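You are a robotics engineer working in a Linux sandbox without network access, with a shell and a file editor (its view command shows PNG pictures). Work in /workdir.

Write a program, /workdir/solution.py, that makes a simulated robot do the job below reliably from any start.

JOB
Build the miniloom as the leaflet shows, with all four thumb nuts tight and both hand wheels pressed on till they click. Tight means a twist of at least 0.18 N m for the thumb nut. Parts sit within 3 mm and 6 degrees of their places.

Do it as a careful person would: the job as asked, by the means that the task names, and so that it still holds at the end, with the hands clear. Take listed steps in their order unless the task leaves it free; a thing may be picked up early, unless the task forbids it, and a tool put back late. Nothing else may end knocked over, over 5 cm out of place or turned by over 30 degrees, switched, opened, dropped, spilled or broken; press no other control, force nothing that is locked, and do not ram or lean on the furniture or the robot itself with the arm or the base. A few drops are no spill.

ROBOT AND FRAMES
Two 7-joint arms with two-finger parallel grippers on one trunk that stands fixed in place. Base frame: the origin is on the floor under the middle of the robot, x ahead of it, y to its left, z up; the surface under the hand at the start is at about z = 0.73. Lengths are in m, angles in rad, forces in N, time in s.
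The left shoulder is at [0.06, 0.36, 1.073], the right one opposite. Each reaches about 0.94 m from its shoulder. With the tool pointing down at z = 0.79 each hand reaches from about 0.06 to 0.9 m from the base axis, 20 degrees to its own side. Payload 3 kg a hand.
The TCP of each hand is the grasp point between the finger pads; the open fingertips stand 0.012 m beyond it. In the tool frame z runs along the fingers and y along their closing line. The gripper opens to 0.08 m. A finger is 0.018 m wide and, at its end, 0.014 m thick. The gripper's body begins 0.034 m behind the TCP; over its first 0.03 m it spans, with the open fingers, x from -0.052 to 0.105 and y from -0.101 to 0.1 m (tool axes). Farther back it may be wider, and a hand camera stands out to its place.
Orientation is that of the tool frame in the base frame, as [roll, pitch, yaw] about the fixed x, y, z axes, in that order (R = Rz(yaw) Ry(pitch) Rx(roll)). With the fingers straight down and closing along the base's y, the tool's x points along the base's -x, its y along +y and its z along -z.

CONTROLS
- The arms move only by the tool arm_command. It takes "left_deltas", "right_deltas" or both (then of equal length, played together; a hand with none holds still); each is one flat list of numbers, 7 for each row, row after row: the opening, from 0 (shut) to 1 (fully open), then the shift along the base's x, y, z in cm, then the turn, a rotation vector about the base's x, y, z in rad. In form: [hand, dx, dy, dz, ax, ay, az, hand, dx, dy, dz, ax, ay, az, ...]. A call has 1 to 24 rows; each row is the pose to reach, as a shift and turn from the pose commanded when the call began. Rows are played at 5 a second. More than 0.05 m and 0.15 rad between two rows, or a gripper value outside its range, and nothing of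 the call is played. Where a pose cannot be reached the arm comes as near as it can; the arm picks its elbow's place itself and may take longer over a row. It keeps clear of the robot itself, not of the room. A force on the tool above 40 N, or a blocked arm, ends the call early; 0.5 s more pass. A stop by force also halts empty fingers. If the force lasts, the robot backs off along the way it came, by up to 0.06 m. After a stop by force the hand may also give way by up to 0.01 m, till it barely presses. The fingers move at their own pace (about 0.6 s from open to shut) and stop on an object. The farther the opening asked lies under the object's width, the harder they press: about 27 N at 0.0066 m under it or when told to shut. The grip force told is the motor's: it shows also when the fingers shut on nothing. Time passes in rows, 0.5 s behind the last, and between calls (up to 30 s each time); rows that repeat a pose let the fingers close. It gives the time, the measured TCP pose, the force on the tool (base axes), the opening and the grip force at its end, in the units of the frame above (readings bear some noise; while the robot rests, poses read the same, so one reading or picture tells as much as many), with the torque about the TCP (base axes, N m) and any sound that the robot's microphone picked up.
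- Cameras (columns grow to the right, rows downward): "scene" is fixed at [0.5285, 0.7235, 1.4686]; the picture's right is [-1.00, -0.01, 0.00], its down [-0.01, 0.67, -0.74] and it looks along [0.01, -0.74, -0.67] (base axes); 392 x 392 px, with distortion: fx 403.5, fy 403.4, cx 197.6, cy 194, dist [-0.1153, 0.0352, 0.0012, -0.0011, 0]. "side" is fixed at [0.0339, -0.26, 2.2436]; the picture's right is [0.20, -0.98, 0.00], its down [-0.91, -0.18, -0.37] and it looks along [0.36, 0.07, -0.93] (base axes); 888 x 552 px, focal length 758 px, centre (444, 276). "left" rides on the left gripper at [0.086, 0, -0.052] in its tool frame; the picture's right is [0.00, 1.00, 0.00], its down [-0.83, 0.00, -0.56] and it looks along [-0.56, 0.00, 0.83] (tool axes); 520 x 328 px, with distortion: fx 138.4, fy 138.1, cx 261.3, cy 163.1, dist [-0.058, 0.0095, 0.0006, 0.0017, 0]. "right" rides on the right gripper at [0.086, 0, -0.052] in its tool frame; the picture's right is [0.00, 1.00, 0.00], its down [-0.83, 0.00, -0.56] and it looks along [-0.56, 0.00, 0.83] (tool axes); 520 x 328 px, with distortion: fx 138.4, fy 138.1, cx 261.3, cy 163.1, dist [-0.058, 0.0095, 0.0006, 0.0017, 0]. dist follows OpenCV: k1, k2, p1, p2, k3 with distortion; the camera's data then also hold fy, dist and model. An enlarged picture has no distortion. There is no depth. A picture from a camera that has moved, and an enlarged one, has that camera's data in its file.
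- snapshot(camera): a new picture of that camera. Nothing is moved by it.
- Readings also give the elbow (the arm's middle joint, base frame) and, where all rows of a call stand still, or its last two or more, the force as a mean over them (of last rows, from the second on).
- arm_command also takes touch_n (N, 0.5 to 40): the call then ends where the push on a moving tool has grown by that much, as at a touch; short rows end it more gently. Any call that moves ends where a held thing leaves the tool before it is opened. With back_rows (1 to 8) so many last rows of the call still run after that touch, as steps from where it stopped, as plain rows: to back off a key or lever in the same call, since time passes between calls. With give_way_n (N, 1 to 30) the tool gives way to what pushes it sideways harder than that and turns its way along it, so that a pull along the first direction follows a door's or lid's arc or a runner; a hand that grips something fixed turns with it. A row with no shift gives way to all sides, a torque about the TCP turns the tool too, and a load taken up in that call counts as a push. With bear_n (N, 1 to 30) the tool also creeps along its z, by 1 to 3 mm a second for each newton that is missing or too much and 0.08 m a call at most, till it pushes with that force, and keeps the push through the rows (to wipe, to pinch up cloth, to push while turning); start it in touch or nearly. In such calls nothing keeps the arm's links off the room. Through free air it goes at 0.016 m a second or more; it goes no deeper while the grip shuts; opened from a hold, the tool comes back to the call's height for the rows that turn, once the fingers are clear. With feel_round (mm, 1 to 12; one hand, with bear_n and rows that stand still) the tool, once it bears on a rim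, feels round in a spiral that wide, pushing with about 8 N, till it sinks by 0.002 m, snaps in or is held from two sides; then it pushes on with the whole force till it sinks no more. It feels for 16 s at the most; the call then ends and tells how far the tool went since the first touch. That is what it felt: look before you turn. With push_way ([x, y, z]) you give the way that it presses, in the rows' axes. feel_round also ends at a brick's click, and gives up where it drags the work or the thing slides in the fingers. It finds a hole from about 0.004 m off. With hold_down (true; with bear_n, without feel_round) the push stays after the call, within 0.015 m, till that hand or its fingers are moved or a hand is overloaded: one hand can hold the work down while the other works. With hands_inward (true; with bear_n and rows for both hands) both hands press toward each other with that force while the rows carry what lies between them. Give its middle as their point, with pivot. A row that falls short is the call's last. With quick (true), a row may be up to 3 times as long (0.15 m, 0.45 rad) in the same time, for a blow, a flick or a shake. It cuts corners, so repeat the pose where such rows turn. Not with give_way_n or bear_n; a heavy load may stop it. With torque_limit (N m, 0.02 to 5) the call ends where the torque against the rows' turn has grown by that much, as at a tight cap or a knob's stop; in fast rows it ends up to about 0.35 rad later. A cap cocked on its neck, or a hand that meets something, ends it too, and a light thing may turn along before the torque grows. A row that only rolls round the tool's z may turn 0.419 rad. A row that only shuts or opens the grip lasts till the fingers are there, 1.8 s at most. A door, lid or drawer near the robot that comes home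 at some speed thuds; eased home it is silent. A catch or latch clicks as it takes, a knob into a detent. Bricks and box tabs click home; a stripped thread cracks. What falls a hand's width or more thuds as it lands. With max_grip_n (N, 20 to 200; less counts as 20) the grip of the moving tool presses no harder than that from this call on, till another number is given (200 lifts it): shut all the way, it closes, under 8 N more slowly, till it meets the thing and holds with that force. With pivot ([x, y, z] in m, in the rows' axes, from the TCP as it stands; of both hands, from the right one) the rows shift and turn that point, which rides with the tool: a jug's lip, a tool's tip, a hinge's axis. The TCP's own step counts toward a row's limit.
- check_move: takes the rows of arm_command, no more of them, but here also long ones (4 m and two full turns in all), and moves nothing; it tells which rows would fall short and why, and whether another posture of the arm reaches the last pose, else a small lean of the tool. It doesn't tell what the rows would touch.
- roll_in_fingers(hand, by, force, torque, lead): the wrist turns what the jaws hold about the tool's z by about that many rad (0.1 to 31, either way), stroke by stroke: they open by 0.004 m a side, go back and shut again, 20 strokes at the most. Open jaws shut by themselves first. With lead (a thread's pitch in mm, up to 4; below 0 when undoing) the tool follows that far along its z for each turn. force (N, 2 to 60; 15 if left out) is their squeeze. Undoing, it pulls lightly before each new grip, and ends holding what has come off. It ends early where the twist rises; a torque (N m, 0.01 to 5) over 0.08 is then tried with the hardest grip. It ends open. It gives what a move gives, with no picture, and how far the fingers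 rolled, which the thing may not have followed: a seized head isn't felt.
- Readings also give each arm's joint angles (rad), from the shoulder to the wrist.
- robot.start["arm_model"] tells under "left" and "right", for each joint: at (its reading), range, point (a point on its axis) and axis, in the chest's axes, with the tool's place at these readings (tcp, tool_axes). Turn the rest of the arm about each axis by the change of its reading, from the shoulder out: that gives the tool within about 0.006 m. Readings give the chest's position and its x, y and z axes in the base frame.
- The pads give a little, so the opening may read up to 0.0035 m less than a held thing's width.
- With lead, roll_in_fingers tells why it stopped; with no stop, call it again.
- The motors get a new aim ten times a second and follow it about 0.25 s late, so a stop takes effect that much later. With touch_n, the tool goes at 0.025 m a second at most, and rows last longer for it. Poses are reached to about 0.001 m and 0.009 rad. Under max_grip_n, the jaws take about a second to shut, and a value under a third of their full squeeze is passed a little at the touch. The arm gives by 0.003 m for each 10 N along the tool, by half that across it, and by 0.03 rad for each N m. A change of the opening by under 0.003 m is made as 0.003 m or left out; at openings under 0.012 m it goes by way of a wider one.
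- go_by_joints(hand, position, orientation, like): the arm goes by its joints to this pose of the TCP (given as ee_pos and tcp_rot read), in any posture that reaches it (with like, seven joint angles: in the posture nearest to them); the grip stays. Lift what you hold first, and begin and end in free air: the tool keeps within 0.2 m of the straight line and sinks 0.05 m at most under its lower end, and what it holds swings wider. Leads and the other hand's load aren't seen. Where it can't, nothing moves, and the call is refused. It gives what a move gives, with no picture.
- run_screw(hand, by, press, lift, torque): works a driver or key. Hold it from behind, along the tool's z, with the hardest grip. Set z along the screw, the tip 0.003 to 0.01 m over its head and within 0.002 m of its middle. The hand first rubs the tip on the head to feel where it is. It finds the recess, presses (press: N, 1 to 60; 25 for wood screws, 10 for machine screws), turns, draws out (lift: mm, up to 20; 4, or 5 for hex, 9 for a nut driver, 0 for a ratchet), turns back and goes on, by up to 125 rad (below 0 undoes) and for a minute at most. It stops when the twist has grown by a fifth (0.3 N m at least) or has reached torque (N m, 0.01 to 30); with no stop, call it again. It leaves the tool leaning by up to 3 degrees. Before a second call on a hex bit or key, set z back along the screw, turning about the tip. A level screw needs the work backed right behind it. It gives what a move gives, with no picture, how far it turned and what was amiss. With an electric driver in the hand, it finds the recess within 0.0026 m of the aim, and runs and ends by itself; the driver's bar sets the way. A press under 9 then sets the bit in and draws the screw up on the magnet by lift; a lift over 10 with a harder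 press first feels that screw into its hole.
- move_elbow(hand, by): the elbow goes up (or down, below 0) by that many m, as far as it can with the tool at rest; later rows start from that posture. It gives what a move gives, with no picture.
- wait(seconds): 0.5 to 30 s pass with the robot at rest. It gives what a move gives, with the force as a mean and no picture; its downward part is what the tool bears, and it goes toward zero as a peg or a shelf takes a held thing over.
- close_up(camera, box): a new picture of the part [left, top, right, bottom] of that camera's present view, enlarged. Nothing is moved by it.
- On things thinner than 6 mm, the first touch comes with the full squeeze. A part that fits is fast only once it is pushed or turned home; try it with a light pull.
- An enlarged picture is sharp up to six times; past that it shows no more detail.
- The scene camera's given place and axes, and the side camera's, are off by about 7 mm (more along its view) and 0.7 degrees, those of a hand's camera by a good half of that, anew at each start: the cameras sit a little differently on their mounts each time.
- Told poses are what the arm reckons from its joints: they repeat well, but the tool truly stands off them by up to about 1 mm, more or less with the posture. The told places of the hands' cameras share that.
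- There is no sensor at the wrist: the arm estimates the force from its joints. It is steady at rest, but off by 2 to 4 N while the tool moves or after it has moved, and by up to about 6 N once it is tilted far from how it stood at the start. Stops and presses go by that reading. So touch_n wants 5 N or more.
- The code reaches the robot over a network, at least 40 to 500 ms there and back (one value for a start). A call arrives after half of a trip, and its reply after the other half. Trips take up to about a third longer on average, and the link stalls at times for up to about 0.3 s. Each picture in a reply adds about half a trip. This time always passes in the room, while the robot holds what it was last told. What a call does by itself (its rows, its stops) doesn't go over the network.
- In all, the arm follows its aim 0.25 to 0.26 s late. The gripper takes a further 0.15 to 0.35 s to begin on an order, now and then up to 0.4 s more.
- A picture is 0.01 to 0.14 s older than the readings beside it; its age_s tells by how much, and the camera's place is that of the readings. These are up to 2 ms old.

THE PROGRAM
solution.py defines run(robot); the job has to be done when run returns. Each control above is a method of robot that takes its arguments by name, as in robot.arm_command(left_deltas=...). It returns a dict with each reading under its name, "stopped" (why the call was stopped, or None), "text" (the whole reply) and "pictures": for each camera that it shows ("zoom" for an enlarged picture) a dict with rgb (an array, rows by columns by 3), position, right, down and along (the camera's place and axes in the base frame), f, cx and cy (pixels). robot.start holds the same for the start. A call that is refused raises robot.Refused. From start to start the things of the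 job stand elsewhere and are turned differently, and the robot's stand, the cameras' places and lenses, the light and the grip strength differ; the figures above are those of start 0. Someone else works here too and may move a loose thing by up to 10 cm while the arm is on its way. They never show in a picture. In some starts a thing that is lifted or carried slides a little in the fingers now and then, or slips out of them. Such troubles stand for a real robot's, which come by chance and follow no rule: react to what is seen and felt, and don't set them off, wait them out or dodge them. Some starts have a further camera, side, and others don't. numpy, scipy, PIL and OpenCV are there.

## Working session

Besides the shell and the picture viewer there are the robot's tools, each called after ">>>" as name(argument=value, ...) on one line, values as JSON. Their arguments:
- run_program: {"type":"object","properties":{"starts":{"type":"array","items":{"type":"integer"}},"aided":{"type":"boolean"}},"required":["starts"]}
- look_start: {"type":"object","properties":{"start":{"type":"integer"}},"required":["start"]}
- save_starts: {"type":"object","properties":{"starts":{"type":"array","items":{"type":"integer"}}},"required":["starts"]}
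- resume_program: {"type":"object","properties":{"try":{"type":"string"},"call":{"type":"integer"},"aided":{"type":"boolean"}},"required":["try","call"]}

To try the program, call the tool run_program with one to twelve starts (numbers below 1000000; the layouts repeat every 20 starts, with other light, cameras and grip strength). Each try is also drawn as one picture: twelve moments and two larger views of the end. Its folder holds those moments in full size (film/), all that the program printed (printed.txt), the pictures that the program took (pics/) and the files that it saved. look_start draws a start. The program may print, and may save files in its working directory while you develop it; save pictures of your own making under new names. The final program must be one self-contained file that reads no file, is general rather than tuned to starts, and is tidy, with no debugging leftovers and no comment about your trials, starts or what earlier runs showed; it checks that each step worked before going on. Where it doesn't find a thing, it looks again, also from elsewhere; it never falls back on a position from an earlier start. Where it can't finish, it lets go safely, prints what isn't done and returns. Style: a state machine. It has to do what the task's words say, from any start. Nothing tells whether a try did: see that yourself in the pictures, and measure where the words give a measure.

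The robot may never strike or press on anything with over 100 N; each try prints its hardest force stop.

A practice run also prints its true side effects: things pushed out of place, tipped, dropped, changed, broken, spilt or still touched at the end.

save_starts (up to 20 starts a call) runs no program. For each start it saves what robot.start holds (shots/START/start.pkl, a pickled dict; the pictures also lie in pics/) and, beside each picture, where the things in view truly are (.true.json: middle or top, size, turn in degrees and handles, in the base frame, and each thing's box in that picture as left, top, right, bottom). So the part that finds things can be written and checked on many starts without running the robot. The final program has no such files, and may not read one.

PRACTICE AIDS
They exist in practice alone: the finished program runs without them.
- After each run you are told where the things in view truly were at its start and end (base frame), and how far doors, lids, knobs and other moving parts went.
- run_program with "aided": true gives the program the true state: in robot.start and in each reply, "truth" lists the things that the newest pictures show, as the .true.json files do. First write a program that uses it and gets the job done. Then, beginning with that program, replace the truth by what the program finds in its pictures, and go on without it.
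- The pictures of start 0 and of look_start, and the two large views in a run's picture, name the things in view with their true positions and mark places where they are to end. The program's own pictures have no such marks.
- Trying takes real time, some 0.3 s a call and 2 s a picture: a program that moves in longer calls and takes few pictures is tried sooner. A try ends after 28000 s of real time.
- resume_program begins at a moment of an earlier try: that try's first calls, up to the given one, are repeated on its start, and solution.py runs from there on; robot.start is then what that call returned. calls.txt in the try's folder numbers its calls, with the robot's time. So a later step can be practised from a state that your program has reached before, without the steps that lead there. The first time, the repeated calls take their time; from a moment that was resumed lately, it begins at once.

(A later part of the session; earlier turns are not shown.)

```bash
cd /workdir && ls && wc -l src/* && cat runs/017_start16/printed.txt | cut -c1-260 | head -150
```

```text
__pycache__
build.sh
dev.py
ed.py
lay.py
lg.sh
lib0.py
m2.py
meas.py
mont.py
mounts0.pkl
pics
res.sh
runs
shots
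solution.py
src
start0
t_col.py
t_det.py
t_plan.py
tp.sh
tr.py
x_a0.py
x_dev.py
x_survey.py
x_t.py
  178 src/a_geom.py
   99 src/b_kit.py
  263 src/c_vision.py
  114 src/d_arm.py
  105 src/e_bench.py
  280 src/f_plan.py
  110 src/g_find.py
  348 src/h_build.py
 1497 total
touch t519 r9 short 5.5 err [-0.1, 0.3, 0.0, -3.2, 0.4, 2.8] F [0.2, 0.0, 1.6] T [0.0, 0.05, -0.25] w 24.8
fwd 2.23 q7 1.475 t521 r26 short 5.3 err [-0.0, -0.5, 0.0, 2.6, 4.3, -2229.4] F [0.2, -2.0, 2.0] T [0.02, -0.01, -0.3] w 24.8
   back -3.122 [-0.0, -0.2, -0.1, 6.0, -4.0, -0.0]
   nut 0.51 7.0
fwd 4.87 q7 1.377 t530 r63 short 4.3 err [-0.3, 0.0, 0.0, 6.7, -5.7, -2102.3] F [0.4, -0.5, 1.3] T [-0.03, 0.25, -0.12] w 24.8
   back -3.243 [0.1, 0.0, 0.1, 1.8, -1.0, -0.0]
fwd 4.99 q7 1.396 t539 r101 short 3.2 err [-0.2, -0.2, 0.0, 3.7, -13.0, -2093.3] F [-1.4, -0.9, 2.8] T [0.1, -0.18, -0.05] w 24.8
   back -3.246 [-0.6, 0.6, -0.5, -2.3, -1.1, -0.0]
   nut 0.59 5.3
fwd 5.00 q7 1.391 t549 r137 short 2.8 err [-0.1, -0.8, 0.0, 2.8, -3.7, -2095.3] F [-0.9, -0.6, 0.5] T [0.07, 0.19, -0.1] w 24.8
   back -3.255 [0.8, -0.6, 0.5, 0.4, 1.6, 0.0]
fwd 5.00 q7 1.419 t558 r173 short 1.6 err [-0.3, -0.1, 0.0, 1.7, -7.1, -2095.3] F [0.9, -0.2, 1.5] T [-0.11, 0.17, -0.03] w 24.8
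   back -3.239 [0.5, 0.0, -0.6, -2.3, -1.1, -0.0]
   nut 0.96 3.3
fwd 4.99 q7 1.421 t567 r206 short 1.4 err [-1.0, -0.2, 0.0, 2.8, -3.7, -2090.3] F [1.2, -1.8, 1.6] T [0.12, 0.01, -0.15] w 24.8
   back -3.252 [-0.5, 0.4, 0.1, 2.3, 1.1, 0.0]
fwd 5.00 q7 1.433 t576 r237 short 0.5 err [-0.3, -0.3, 0.0, 1.9, -7.0, -2086.3] F [0.4, -1.9, 0.2] T [0.19, 0.26, -0.06] w 24.8
   back -3.248 [-0.5, 0.0, 0.3, -2.1, -0.1, -0.0]
   nut 0.97 2.2
fwd 5.00 q7 1.449 t586 r273 short -1.0 err [-0.7, -0.9, 0.0, 7.0, -1.3, -2086.3] F [-2.0, -0.9, 1.6] T [0.23, -0.05, -0.14] w 24.8
   back -3.245 [0.9, -0.5, -0.5, 1.8, -1.0, -0.0]
   nut 0.99 1.3
fwd 5.00 q7 1.461 t595 r294 short -1.5 err [-1.5, 0.0, 0.0, 3.6, -7.4, -2079.3] F [-0.2, -1.0, 1.5] T [-0.16, -0.11, -0.07] w 24.8
   back -3.246 [0.1, 0.2, -0.9, 0.2, 5.7, 0.0]
   nut 0.76 0.9
tz 0.46 [-0.11, -0.06, -0.13, -0.15, -0.11, -0.17, -0.18]
  lim 0.15 False -0.18 -0.21 0.243
  lim 0.25 False -0.21 -0.15 0.235
  lim 0.35 False -0.15 -0.08 0.243
  lim 0.5 False -0.08 -0.12 0.243
  lim 0.7 False -0.12 -0.05 0.237
tz 0 [0.06, 0.14, 0.14, 0.07, 0.2, 0.15, -0.01]
  lim 0.15 True -0.01 -0.38 0.096
  lim 0.25 True -0.08 -0.34 0.068
  lim 0.35 True -0.05 -0.19 0.213
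  lim 0.5 False -0.07 0.15 0.225
  lim 0.7 False 0.03 0.15 0.226
wheel t704 r493 short 18.8 err [-0.6, -0.0, -0.2, 0.3, 0.1, -0.3] F [-0.6, -2.9, 1.1] T [0.03, -0.25, -0.23] w 40.8
touch t708 r512 short -2.4 err [0.7, 0.0, 0.4, 0.3, 0.1, -0.3] F [-0.2, -3.7, 1.2] T [0.08, -0.19, -0.26] w 40.8
push t710 r522 short -2.6 err [0.5, 0.0, 0.2, 0.2, 0.3, -2.7] F [-2.5, -7.1, 2.5] T [0.01, -0.18, -0.25] w 40.8
  >> right joints allow a turn about the tool's z of: [4.363, -2.793]
     L [0.0, 1.7, 0.2] [0.5591, 0.0048, 0.8161]
push t711 r530 short -3.2 err [0.6, 0.0, -0.1, -1.9, 1.2, -2.0] F [-1.8, -9.4, 1.0] T [0.0, -0.16, -0.24] w 40.8
  >> right joints allow a turn about the tool's z of: [4.363, -2.793]
     L [0.9, 3.3, -1.8] [0.5592, 0.0052, 0.8161]
push t713 r537 short -3.4 err [0.6, 0.0, -0.2, -1.9, 2.0, -3.4] F [-3.0, -15.2, 1.7] T [0.02, -0.16, -0.19] w 40.8
  >> right joints allow a turn about the tool's z of: [4.363, -2.793]
     L [-0.3, 3.5, -1.0] [0.5592, 0.0053, 0.8162]
push t714 r545 short -3.8 err [0.5, 0.0, -0.1, -2.9, 2.0, -2.4] F [-5.0, -18.6, 3.4] T [0.03, -0.16, -0.19] w 40.8
  >> right joints allow a turn about the tool's z of: [4.363, -2.793]
     L [0.5, 4.5, -0.7] [0.5594, 0.006, 0.816]
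push t716 r553 short -5.2 err [0.7, 0.0, -0.1, -2.8, 0.4, -5.6] F [-3.3, -20.5, 2.1] T [0.02, -0.15, -0.21] w 40.8
  >> right joints allow a turn about the tool's z of: [4.363, -2.793]
     L [0.3, 6.5, -1.1] [0.5596, 0.0073, 0.8161]
push t718 r561 short -5.9 err [0.7, 0.0, -0.1, -4.8, 0.3, -5.7] F [-2.6, -21.2, 0.9] T [-0.03, -0.2, -0.26] w 40.8
  >> right joints allow a turn about the tool's z of: [4.363, -2.793]
     L [0.7, 7.9, -0.7] [0.5599, 0.0075, 0.8159]
push t719 r570 short -8.0 err [0.7, 0.0, -0.3, -4.9, 2.0, -4.4] F [-4.5, -22.6, 2.5] T [0.04, -0.08, -0.08] w 40.8
  >> right joints allow a turn about the tool's z of: [4.363, -2.793] | heard: snap
     L [1.4, 10.3, -0.2] [0.5603, 0.0088, 0.8161]
push t721 r578 short -8.5 err [0.9, 0.0, -0.3, -4.8, 0.3, -3.7] F [-4.3, -25.6, 2.6] T [0.07, -0.07, -0.05] w 40.8
  >> right joints allow a turn about the tool's z of: [4.363, -2.793]
     L [1.4, 11.3, -0.1] [0.5604, 0.0092, 0.8161]
push t722 r587 short -9.6 err [0.8, 0.0, -0.3, -4.8, 0.3, -5.7] F [-3.7, -27.6, 2.5] T [0.04, -0.08, -0.05] w 40.8
  >> right joints allow a turn about the tool's z of: [4.363, -2.793]
     L [1.5, 13.1, -0.1] [0.5604, 0.0104, 0.8163]
ease t723 r593 short -7.9 err [0.5, 0.0, -0.3, -0.8, 1.2, -5.0] F [0.6, -8.3, 1.8] T [-0.06, -0.13, -0.25] w 40.8
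```

```bash
cd /workdir && cat src/h_build.py
```

```text
# ---------------------------------------------------------------- the job, as a state machine

AHEAD = (120, 0, 400, 176)
WIDE = (50, 0, 470, 270)
ALONG = (130, 0, 390, 260)
TOUCH = 8


class Mishap(Exception):
    """A step did not work; the machine recovers and plans anew."""


class Builder:
    """Each state is a method that returns the next state, or None at the end."""

    def __init__(self, robot):
        self.robot = robot
        self.arms = {hand: Arm(robot, hand) for hand in SIDES}
        self.arm = self.bench = self.planner = self.job = None
        self.held, self.braced = None, False
        self.last_seen, self.searches = None, 0
        self.views = []
        self.entries, self.attempts, self.mishaps, self.transfers = [], 0, 0, 0

    def run(self):
        state = self.find_plate
        while state:
            state = self.step(state)

    def step(self, state):
        try:
            return state()
        except (Mishap, self.robot.Refused) as mishap:
            print(f'{state.__name__}: {mishap}')
            self.mishaps += 1
            return self.recover

    # -- helpers

    def route(self, arm, start, goal, held=None):
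        part = None if held is None else self.job.part
        load = [] if held is None else [carry(held, part.shape.skin)]
        return Relief(self.bench.bodies(part)).route(arm.hand, start, goal, load)

    def travel(self, arm, goal, held=None):
        corners = self.route(arm, arm.pose, goal, held) if self.bench else [goal]
        if corners is None:
            raise Mishap('no way leads there')
        self.go(arm, *corners, stride=0.045 if held is None else 0.03)

    @staticmethod
    def go(arm, *corners, **options):
        stopped = arm.move(*corners, **options)
        if stopped:
            raise Mishap(stopped)

    def park(self, arm):
        if length(arm.pose[:3, 3] - PARKED[arm.hand][:3, 3]) > 0.03:
            self.travel(arm, PARKED[arm.hand])

    def take_arm(self, hand):
        self.park(self.arms['left' if hand == 'right' else 'right'])
        self.arm = self.arms[hand]
        return self.arm

    def view_from(self, hand, eye, rotation=DOWN):
        """A view from that place, or from as near to it as the arm reaches."""
        arm, tool = self.take_arm(hand), pose(eye, rotation) @ at(-86, 0, 52)
        ease = SHOULDERS[hand] + 0.45 * X - tool[:3, 3]
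        choices = [shifted(tool, share * ease) for share in np.linspace(0, 1, 30)]
        self.travel(arm, next((choice for choice in choices if reach_margin(hand, choice) > 0.01), choices[-1]))
        return arm.look(window=AHEAD)

    def goal(self, short=0.0):
        """The tool pose that holds the part so many mm short of its place."""
        target = self.job.target
        frame = target.frame if target.seat is None else self.bench.plate.frame @ target.seat
        return shifted(frame, way_out(self.job.kind, frame) * short * MM) @ inverse(self.held)

    def shortfall(self):
        """How many mm the held part is still short of its place."""
        goal = self.goal()[:3, 3]
        return (self.arm.pose[:3, 3] - goal) @ unit(self.goal(1)[:3, 3] - goal) / MM

    def measure(self, spread):
        """Finds the held part in a new picture, and the loom in all those taken since it was last touched."""
        arm, part = self.arm, self.job.part
        self.check_grip()
        part.frame = arm.pose @ self.held
        if self.views and part.kind not in LONG_GRIPS:
            view = arm.look(np.vstack([part.corners + 0.02 * way for way in (X, -X, Y, -Y, -2 * Z)]))
        else:
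            view = arm.look(window=ALONG if self.views else WIDE)
        found = fit_held(part, self.held, arm.pose, [view], self.bench.fitted)
        self.held = found.frame
        view.blockers.append((part.shape, arm.pose @ self.held))
        self.views.append(view)
        loom = fit_loom(self.bench, self.views, spread)
        self.bench.move_plate(loom.frame)

    def holding(self):
        return abs(self.arm.width / MM - self.job.grasp.width + 1) < 3.5

    def check_grip(self):
        if not self.holding():
            raise Mishap(f'the {self.job.kind} is not in the fingers')

    # -- getting to know the table

    def find_plate(self):
        arm = self.take_arm('right')
        for place in ((0.52, -0.06, 1.14), (0.45, -0.2, 1.2), (0.45, 0.1, 1.2)):
            self.travel(arm, pose(place, DOWN))
            found = Search([arm.look()], (0.25, -0.45), (0.9, 0.4)).candidates('base', np.eye(3), TABLE_Z, [], 1)
            if found and found[0][0] > 0.33:
                plate = found[0][1]
                self.bench = Bench(plate if plate[0, 0] > 0 else plate @ at(0, 0, 0, 180))
                return self.calibrate
        return self.finish

    def calibrate(self):
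        plate, plates = self.bench.plate.frame, []
        for hand in ('right', 'left'):
            views = []
            for yaw, tilt in ((-1.4, 0), (0, 0.25), (0, -0.3), (0.9, 0)):
                swing = turn(Z * yaw * SIDES[hand]) @ turn(Y * tilt)
                views.append(self.view_from(hand, plate[:3, 3] + swing @ (-0.06, 0, 0.25), swing @ DOWN))
            self.arm.mount, plate = fit_mount(views, plate)
            plates.append(plate)
        self.bench = Bench(nudged(plates[0], step_between(*plates) / 2))
        self.planner = Planner(self.bench)
        return self.survey

    def sweep(self, shift):
        views = []
        for row, y in enumerate((0.42, 0.2, -0.03, -0.27, -0.5)):
            for x, skew in ((-0.13, -0.04), (0.07, 0.04))[::BOTH[row % 2]]:
                eye = self.bench.origin[:3, 3] + (x, y + skew, 0.34) + shift
                views.append(self.view_from('left' if y > 0 else 'right', eye))
        return views

    def survey(self):
        bench = self.bench
        views = self.sweep(np.zeros(3))
        bench.fixed.append(find_leaflet(views, bench.origin))
        for kind, place in RESTING:
            sure, frame = locate(kind, bench.origin @ place, views, bench.bodies(), 4)
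            if sure > 0.3:
                bench.loose.append(Body(kind, frame))
        find_parts(bench, views, -np.inf, np.inf)
        return self.plan

    def search(self):
        """Looks for missing parts: round the place of their loss, then all over, from new places each time."""
        bench = self.bench
        self.searches += 1
        if self.searches > 4:
            return self.finish
        if self.last_seen is None or self.searches > 1:
            angle = 2.1 * self.searches
            find_parts(bench, self.sweep(np.array([0.04 * np.sin(angle), 0.08 * np.cos(angle), -0.04])), -np.inf, np.inf)
            return self.plan
        centre, views = np.r_[self.last_seen[:2], TABLE_Z], []
        for offset in ((-0.1, -0.07, 0.3), (0, 0, 0.28), (-0.1, 0.07, 0.3)):
            tool = pose(centre + offset, DOWN) @ at(-86, 0, 52)
            hand = max(SIDES, key=lambda hand: min(reach_margin(hand, tool), 0.03) + 0.01 * (hand == self.arm.hand))
            views.append(self.view_from(hand, centre + offset))
        find_parts(bench, views, centre[:2] - 0.3, centre[:2] + 0.3)
        return self.plan

    def recover(self):
        arm = self.arm
        if self.mishaps > 12:
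            return None
        if self.held is not None:
            if self.holding():
                return None
            self.bench.loose.remove(self.job.part)
            self.held, self.last_seen = None, arm.pose[:3, 3]
        arm.move(shifted(arm.pose, 0.06 * Z), stride=0.015)
        arm.grip(0.04)
        return self.plan

    # -- one transfer

    def plan(self):
        kind = self.bench.next_kind()
        if kind is None:
            return self.finish
        if any(self.bench.unfound(other) for other in SEATS):
            return self.search
        self.last_seen, self.searches = None, 0
        self.job = self.planner.next_transfer(kind)
        return self.approach if self.job else self.finish

    def approach(self):
        job = self.job
        arm = self.take_arm(job.hand)
        pick, place = (site.frame @ job.grasp.tool for site in (job.source, job.target))
        above = shifted(pick, 0.07 * Z)
        there = self.route(arm, arm.pose, above)
        if not there or not arm.can_follow(there + [pick]):
            self.planner.bar(job.hand, pick)
            return self.plan
        onward = self.route(arm, pick, place, inverse(job.grasp.tool))
        if not onward or not arm.can_follow(there + onward):
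            self.planner.bar(job.hand, place)
            return self.plan
        arm.opening = job.source.opening(job.grasp)
        self.go(arm, *there, stride=0.045)
        return self.inspect

    def inspect(self):
        job, part, bench = self.job, self.job.part, self.bench
        views = [self.arm.look(window=WIDE)]
        if job.kind not in LONG_GRIPS:
            views.append(self.arm.look(part.corners))
        sure, frame = locate(part.kind, part.frame, views, bench.bodies(part), 5)
        if sure < 0.35:
            bench.loose.remove(part)
            self.last_seen = part.centre
            return self.search
        part.frame = frame if part.kind != 'nut' else pose(frame[:3, 3], part.frame[:3, :3])
        if self.planner.source(part).gaps(job.grasp).min() < -1 * MM:
            return self.plan
        return self.grasp

    def grasp(self):
        job, arm = self.job, self.arm
        tool = job.part.frame @ job.grasp.tool
        arm.move(shifted(tool, 0.06 * Z), shifted(tool, 0.025 * Z), stride=0.005, touch_n=TOUCH) \
            or arm.move(shifted(tool, 0.021 * Z), tool, stride=0.005, touch_n=TOUCH)
        if arm.pose[2, 3] - tool[2, 3] > 3 * MM:
            self.planner.bar(job.hand, tool)
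            raise Mishap(f'the hand touched something over the {job.kind}')
        self.held = shifted(inverse(job.grasp.tool), carry(inverse(arm.pose), tool[:3, 3]) * (1, 0, 1))
        arm.grip(0)
        self.check_grip()
        return self.slide if job.kind == 'heddle' and job.target.seat is None else self.lift

    def slide(self):
        arm = self.arm
        shift = self.job.target.frame[:3, 3] - self.job.source.frame[:3, 3]
        along = self.job.part.frame[:3, 0]
        end = shifted(arm.pose, along * (along @ shift))
        self.go(arm, shifted(arm.pose, 3 * MM * Z), shifted(end, 3 * MM * Z), end, stride=0.008)
        return self.release

    def lift(self):
        job, arm = self.job, self.arm
        self.go(arm, shifted(arm.pose, 0.02 * way_out(job.kind, job.part.frame)), stride=0.005)
        self.check_grip()
        return self.carry

    def carry(self):
        job = self.job
        if job.target.seat is None:
            self.travel(self.arm, self.goal(40), self.held)
            return self.set_down
        self.entries, self.attempts = list(ENTRIES[job.kind]), 0
        return self.sight

    def sight(self):
        """Hovers beside the seat, so that the part does not hide it."""
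        hover = self.goal(self.entries[0] + 22)
        side = hover[:3, 1] * np.sign(hover[:3, 1] @ (self.bench.plate.centre - hover[:3, 3]))
        self.travel(self.arm, shifted(hover, side * {'frame': 0.04, 'keeper': 0.025, 'rail': 0.03}.get(self.job.kind, 0)),
                    self.held)
        self.views = []
        self.measure(6)
        return self.brace if self.job.kind == 'wheel' and not self.braced else self.align

    def brace(self):
        """The left hand takes hold of the left side of the loom, opposite the wheel's seat."""
        left = self.arms['left']
        hold = levelled(self.bench.plate.frame) @ at(np.sign(self.job.target.seat[0, 3]) * 46, 90, 63) @ pose(rotation=DOWN)
        left.opening = 0.034
        self.travel(left, shifted(hold, 0.035 * Z))
        self.braced = True
        self.go(left, hold, stride=0.005, touch_n=TOUCH)
        left.grip(0)
        if abs(left.width - 0.016) > 0.004:
            raise Mishap('the left hand has no hold on the loom')
        self.views = []
        return self.align

    def unbrace(self):
        left = self.arms['left']
        if self.braced:
            left.grip(0.034)
            left.move(shifted(left.pose, 0.07 * Z))
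            self.braced = False

    def set_down(self):
        self.arm.move(self.goal(-1), stride=0.005, touch_n=TOUCH)
        self.check_grip()
        return self.release

    def align(self):
        self.go(self.arm, self.goal(self.entries[0] + 15), self.goal(self.entries[0] + 5), stride=0.005)
        self.measure(2.5)
        return self.insert

    def insert(self):
        arm, entry = self.arm, self.entries[0]
        if self.job.kind in ('nut', 'wheel'):
            return None
        depth = self.entries[1] + 5 if self.entries[1:] else -2
        arm.move(self.goal(entry + 2), self.goal(depth), stride=0.003, touch_n=TOUCH)
        self.check_grip()
        if self.shortfall() < max(depth, 0) + 3:
            self.entries.pop(0)
            return self.align if self.entries else self.release
        self.attempts += 1
        if self.attempts > 2:
            raise Mishap(f'the {self.job.kind} does not go in')
        self.go(arm, shifted(arm.pose, Z * (entry + 10 - self.shortfall()) * MM), stride=0.005)
        self.views = []
        self.measure(5)
        return self.align

    def release(self):
        job, arm, bench = self.job, self.arm, self.bench
        job.part.frame, self.held = job.target.frame, None
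        if job.target.seat is not None:
            job.part.seat = job.target.seat
            bench.loose.remove(job.part)
            bench.fitted.append(job.part)
            bench.move_plate(levelled(bench.plate.frame))
        arm.grip(job.target.opening(job.grasp))
        self.go(arm, shifted(arm.pose, 0.07 * Z), stride=0.012)
        return self.check

    def check(self):
        part = self.job.part
        sure, frame = locate(part.kind, part.frame, [self.arm.look(window=WIDE)], self.bench.bodies(part), 4)
        return self.plan

    def finish(self):
        for arm in self.arms.values():
            self.park(arm)
        return None


def run(robot):
    Builder(robot).run()
```

```bash
cd /workdir && cat src/a_geom.py src/b_kit.py
```

```text
import functools
import itertools

import cv2
import numpy as np
from scipy import ndimage
from scipy.spatial import ConvexHull
from scipy.spatial.transform import Rotation

MM = 0.001
X, Y, Z = np.eye(3)


# ---------------------------------------------------------------- poses

def turn(vector):
    return Rotation.from_rotvec(vector).as_matrix()


def turn_of(matrix):
    return Rotation.from_matrix(matrix).as_rotvec()


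def pose(position=(0, 0, 0), rotation=None):
    result = np.eye(4)
    result[:3, 3] = position
    if rotation is not None:
        result[:3, :3] = rotation
    return result


def inverse(frame):
    return pose(-frame[:3, :3].T @ frame[:3, 3], frame[:3, :3].T)


def carry(frame, points):
    return np.asarray(points, float) @ frame[:3, :3].T + frame[:3, 3]


def shifted(frame, shift):
    return pose(frame[:3, 3] + shift, frame[:3, :3])


def nudged(frame, step):
    """The frame shifted by step[:3] and turned by step[3:] about its own origin."""
    return pose(frame[:3, 3] + step[:3], turn(step[3:]) @ frame[:3, :3])


def step_between(first, second):
    return np.r_[second[:3, 3] - first[:3, 3], turn_of(second[:3, :3] @ first[:3, :3].T)]


def length(vectors):
    return np.linalg.norm(vectors, axis=-1)


def unit(vectors):
    return vectors / np.maximum(length(vectors), 1e-12)[..., None]


def wrap(angle):
    return (angle + np.pi) % (2 * np.pi) - np.pi


# ---------------------------------------------------------------- shapes

class Prism:
    """A convex outline (mm, anticlockwise) drawn out along a coordinate axis."""

    def __init__(self, outline, axis, low, high, smooth=False):
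        outline = np.asarray(outline, float)
        self.smooth = smooth
        self.axis = np.eye(3)[axis]
        across = np.eye(3)[[(axis + 1) % 3, (axis + 2) % 3]]
        self.rings = [(outline @ across + level * self.axis) * MM for level in (low, high)]
        self.corners = np.vstack(self.rings)
        self.sides = unit(np.cross(np.roll(self.rings[0], -1, 0) - self.rings[0], self.axis))
        self.normals = np.vstack([self.sides, -self.axis, self.axis])
        self.offsets = (self.corners @ self.normals.T).max(0)

    def distance(self, points):
        """Height over the farthest face: below zero inside."""
        return (points @ self.normals.T - self.offsets).max(-1)

    def edges(self):
        """Start, end, the two faces' normals, and whether it shows only as an outline."""
        count = len(self.sides)
        for i, side in enumerate(self.sides):
            for ring, cap in zip(self.rings, (-self.axis, self.axis)):
                yield ring[i], ring[(i + 1) % count], side, cap, False
            yield self.rings[0][i], self.rings[1][i], side, self.sides[i - 1], self.smooth

    def skin(self, spacing):
        """Points all over the surface."""
        def spread(first, second):
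            return np.linspace(first, second, int(length(second - first).max() / spacing) + 2)

        ring = self.rings[0]
        rim = np.vstack([spread(a, b)[1:] for a, b in zip(ring, np.roll(ring, -1, 0))])
        grid = np.stack(np.meshgrid(*[np.arange(a, b + 1e-9, 1.5 * spacing)
                                      for a, b in zip(ring.min(0), ring.max(0))]), -1).reshape(-1, 3)
        cap, rise = grid[self.distance(grid) < 1e-6], self.rings[1][0] - ring[0]
        return np.vstack([spread(rim, rim + rise).reshape(-1, 3), cap, cap + rise])

    def hides(self, eye, points, grow):
        """Whether the lines from the eye to the points pass through the prism."""
        room = self.offsets + grow - self.normals @ eye
        rate = (points - eye) @ self.normals.T
        rate[np.abs(rate) < 1e-12] = 1e-12
        at = room / rate
        enter = np.where(rate < 0, at, 0).max(1)
        leave = np.where(rate > 0, at, 1).min(1)
        return np.maximum(enter, 0) < np.minimum(leave, 1)


def box(x, y, z):
    """A box from three spans (mm); a plain number stands for plus and minus that."""
    (x0, x1), (y0, y1), (z0, z1) = [(-s, s) if np.isscalar(s) else sorted(s) for s in (x, y, z)]
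    return Prism([(x0, y0), (x1, y0), (x1, y1), (x0, y1)], 2, z0, z1)


def rod(axis, radius, low, high, centre=(0, 0), facets=24, smooth=True):
    angles = (np.arange(facets) + 0.5) * 2 * np.pi / facets
    outline = np.c_[np.cos(angles), np.sin(angles)] * radius + centre
    return Prism(outline, axis, low, high, smooth)


class Shape:
    """Prisms less holes, with points sampled along the edges that a camera can see."""

    def __init__(self, solids, holes=(), spacing=2.5):
        self.solids, self.holes = list(solids), list(holes)
        self.corners = np.vstack([solid.corners for solid in self.solids])
        self.skin = np.vstack([solid.skin(2 * spacing * MM) for solid in self.solids])
        rows = []
        for prism in self.solids + self.holes:
            is_hole = prism in self.holes
            for start, end, first, second, outline_only in prism.edges():
                if is_hole and abs(second @ prism.axis) < 0.5:
                    continue
                count = int(length(end - start) / (spacing * MM) + 1.137)
                for share in (np.arange(count) + 0.5) / count:
                    rows.append(np.r_[start + share * (end - start), unit(end - start),
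                                      -first if is_hole else first, second, outline_only, is_hole])
        rows = np.array(rows)
        points, first, second = rows[:, :3], rows[:, 6:9], rows[:, 9:12]
        probe = 0.3 * MM
        real = self.holds(points - probe * (first + second))
        for a, b in ((1, 1), (1, -0.5), (-0.5, 1)):
            real &= ~self.holds(points + probe * (a * first + b * second))
        rows = rows[real]
        self.points, self.tangents = rows[:, :3], rows[:, 3:6]
        self.outline_only, self.on_hole = rows[:, 12] > 0, rows[:, 13] > 0
        self.first = np.where(self.on_hole[:, None], rows[:, 9:12], rows[:, 6:9])
        self.second = rows[:, 9:12]

    def holds(self, points):
        inside = np.any([solid.distance(points) < 0 for solid in self.solids], 0)
        for hole in self.holes:
            inside &= hole.distance(points) > 0
        return inside

    def distance(self, points):
        return np.min([solid.distance(points) for solid in self.solids], 0)

    def hides(self, eye, points, grow):
        return np.any([solid.hides(eye, points, grow) for solid in self.solids], 0)

    def edges_seen_from(self, eye):
        """Indices of the edge points that face the eye, and which of them lie on the outline."""
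        sight = unit(eye - self.points)
        first, second = (sight * self.first).sum(1), (sight * self.second).sum(1)
        outline = (first > 0) != (second > 0)
        crease = (np.minimum(first, second) > 0.2) & ~self.outline_only
        crease &= ((self.first * self.second).sum(1) < 0.5) | self.on_hole
        index = np.flatnonzero(outline | crease)
        index = index[~self.hides(eye, self.points[index], -0.3 * MM)]
        return index, (outline | self.on_hole)[index]


# ---------------------------------------------------------------- the kit (sizes in mm)
# A part's own x runs along it and its own z points up as it is fitted.
# The loom's frame has its origin in the middle of the base plate's top.

TABLE_Z = 0.73
PLATE = 20
BOTH = (1, -1)


def at(x, y, z, degrees=0):
    return pose(np.array([x, y, z]) * MM, turn(Z * np.radians(degrees)))


def side_frame_shape():
    solids = [box(6.5, 8, (0, 24))]
    for s in BOTH:
        solids += [box((s * 6.5, s * 59.5), 8, (0, 66)), box((s * 59.5, s * 70.5), 8, (0, 40.7)),
                   box((s * 70.5, s * 125), 8, (0, 66)), box((s * 55, s * 85), 5, (-13, 0)),
                   rod(2, 3, 66, 101, (s * 108, 0), 12)]
    return Shape(solids)


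SHAPES = {
    'base': Shape([box(130, 110, (-PLATE, 0))],
                  [box((s * 54.7, s * 85.3), (t * 84.7, t * 95.3), (-15, 0)) for s in BOTH for t in BOTH]),
    'frame': side_frame_shape(),
    'stretcher': Shape([box(98, 6, (-16, 0)), box(81.5, 3.2, (-30, -16))]),
    'beam': Shape([rod(0, 14.07, -79.7, 79.7, facets=8, smooth=False), rod(0, 5, -100, 99, facets=12),
                   rod(0, 3.2, 99, 111, facets=12)]),
    'keeper': Shape([box(125, 8, 5)], [rod(2, 3.6, -5, 5, (s * 108, 0), 16) for s in BOTH] + [box(10.4, 4.4, 5)]),
    'rail': Shape([box(105, 12, 6)], [rod(2, 3.8, -6, 6, (s * 90, 0), 16) for s in BOTH]),
    'nut': Shape([rod(2, 12.7, -2, 6), rod(2, 7, -6, -2, facets=16)], [rod(2, 3.3, -6, 6, facets=16)]),
    'wheel': Shape([rod(0, 21, -7, 7, facets=32), rod(0, 12.4, 7, 13)]),
    'block': Shape([box((s * 4.6, s * 18), 8, (0, 52)) for s in BOTH] + [box(4.6, 8, (0, 38)), box(10, 4, (-9, 0))]),
    'heddle': Shape([box(102, 4, (-16, 0)), box(79, 1, (-70, -16)), box(81, 4, (-82, -70))]),
    'frame rest': Shape([box(99.5, 15.3, (0, 17))], [box((s * 54.7, s * 85.3), 5.3, (2, 17)) for s in BOTH]),
    'block rest': Shape([box(18, 12.3, (0, 13))], [box(10.5, 4.5, (2, 13))]),
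    'wheel rest': Shape([box(15, 10, (0, 42))]),
    'stretcher rest': Shape([box(30, (s * 3.6, s * 15), (0, 14)) for s in BOTH]),
    'heddle rest': Shape([box(40, (s * 4.4, s * 12.4), (0, 16)) for s in BOTH]),
    'leaflet': Shape([Prism([(0, 0), (274, 115), (274, 120), (0, 120)], 1, -212, 212)], spacing=7),
    'tray': Shape([box(155, (0, 300), (0, 33))], spacing=6),
    'wall': Shape([box(500, 10, (0, 600))], spacing=10),
}

# The kit's rests, and the parts that come standing in them, round the base plate.
RESTS = [('stretcher rest', at(25, 403, -PLATE)), ('heddle rest', at(25, -403, -PLATE))]
RESTS += [('frame rest', at(25, s * 180, -PLATE)) for s in BOTH]
RESTS += [('block rest', at(-155, s * 184.7, -PLATE)) for s in BOTH]
RESTS += [('wheel rest', at(-155, y, -PLATE)) for y in (395, -375)]
SURROUNDINGS = [('tray', at(-15, 512, -PLATE)), ('leaflet', at(195, 725, -PLATE)), ('wall', at(0, -830, -PLATE))]
TABLE_LOW, TABLE_HIGH = np.array([-0.222, -0.752]), np.array([0.425, 0.462])
RESTING = [('heddle', at(25, -403, 64))] + [('frame', at(25, s * 180, -3.5)) for s in BOTH]
RESTING += [('wheel', at(-155, y, 11, -90)) for y in (378, -392)]

# The leaflet's steps, in order: the kind of part and its seats in the loom.
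SEATS = {
    'frame': [at(0, s * 90, 0) for s in BOTH],
    'stretcher': [at(0, 0, 40, 90)],
    'beam': [at(s * 65, 0, 45.7, -90) for s in BOTH],
    'keeper': [at(0, s * 90, 71) for s in BOTH],
    'rail': [at(s * 108, 0, 82, 90) for s in BOTH],
    'nut': [at(s * 108, t * 90, 94) for s in BOTH for t in BOTH],
    'wheel': [at(s * 65, -107, 45.7, -90) for s in BOTH],
    'block': [at(0, s * 90, 76) for s in BOTH],
    'heddle': [at(0, 0, 130, 90)],
}

# How far short of its seat a part first meets the loom, and where it meets it again.
ENTRIES = {'frame': (13,), 'stretcher': (56,), 'beam': (34,), 'keeper': (35,), 'rail': (25,), 'nut': (13,),
           'wheel': (13,), 'block': (9,), 'heddle': (80, 14)}

# Colours as tints() gives them: red over green, green over blue, and the spread of each.
COLOURS = {
    'base': (0.55, 0.10, 0.16, 0.20), 'frame': (0.47, 0.30, 0.13, 0.20), 'stretcher': (0.67, 0.17, 0.20, 0.20),
    'beam': (0.43, 0.23, 0.12, 0.16), 'keeper': (0.73, 0.22, 0.20, 0.20), 'rail': (0.28, 0.00, 0.10, 0.14),
    'nut': (0.45, 0.85, 0.25, 0.35), 'wheel': (-0.48, -0.15, 0.20, 0.20), 'block': (0.50, 0.14, 0.15, 0.18),
    'heddle': (0.28, -0.02, 0.10, 0.16),
}

# ---------------------------------------------------------------- the hand (tool frame, mm)

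DOWN = np.diag([-1.0, 1.0, -1.0])
FULL_OPENING = 0.08
PALM = Shape([Prism([(-34, -20), (-34, 20), (-95, 32), (-125, 32), (-125, -32), (-95, -32)], 1, -102, 102),
              box((-53, -20), 18, (-90, -47)),
              Prism([(-49, 91), (-75, 109), (-125, 25), (-90, 25), (-60, 70)], 1, -17, 17),
              rod(2, 62, -270, -125, facets=8)], spacing=7)
PALM_BODY = Shape(PALM.solids[:1], spacing=20)


@functools.lru_cache(maxsize=None)
def fingers(opening):
    """Both fingers at an opening in whole mm."""
    inner = opening / 2
    outline = [(inner, 12), (inner, -34), (inner + 27, -34), (inner + 27, -24), (inner + 14, 12)]
    return Shape([Prism([(s * y, z) for y, z in outline[::s]], 0, -9.5, 9.5) for s in BOTH], spacing=6)
```

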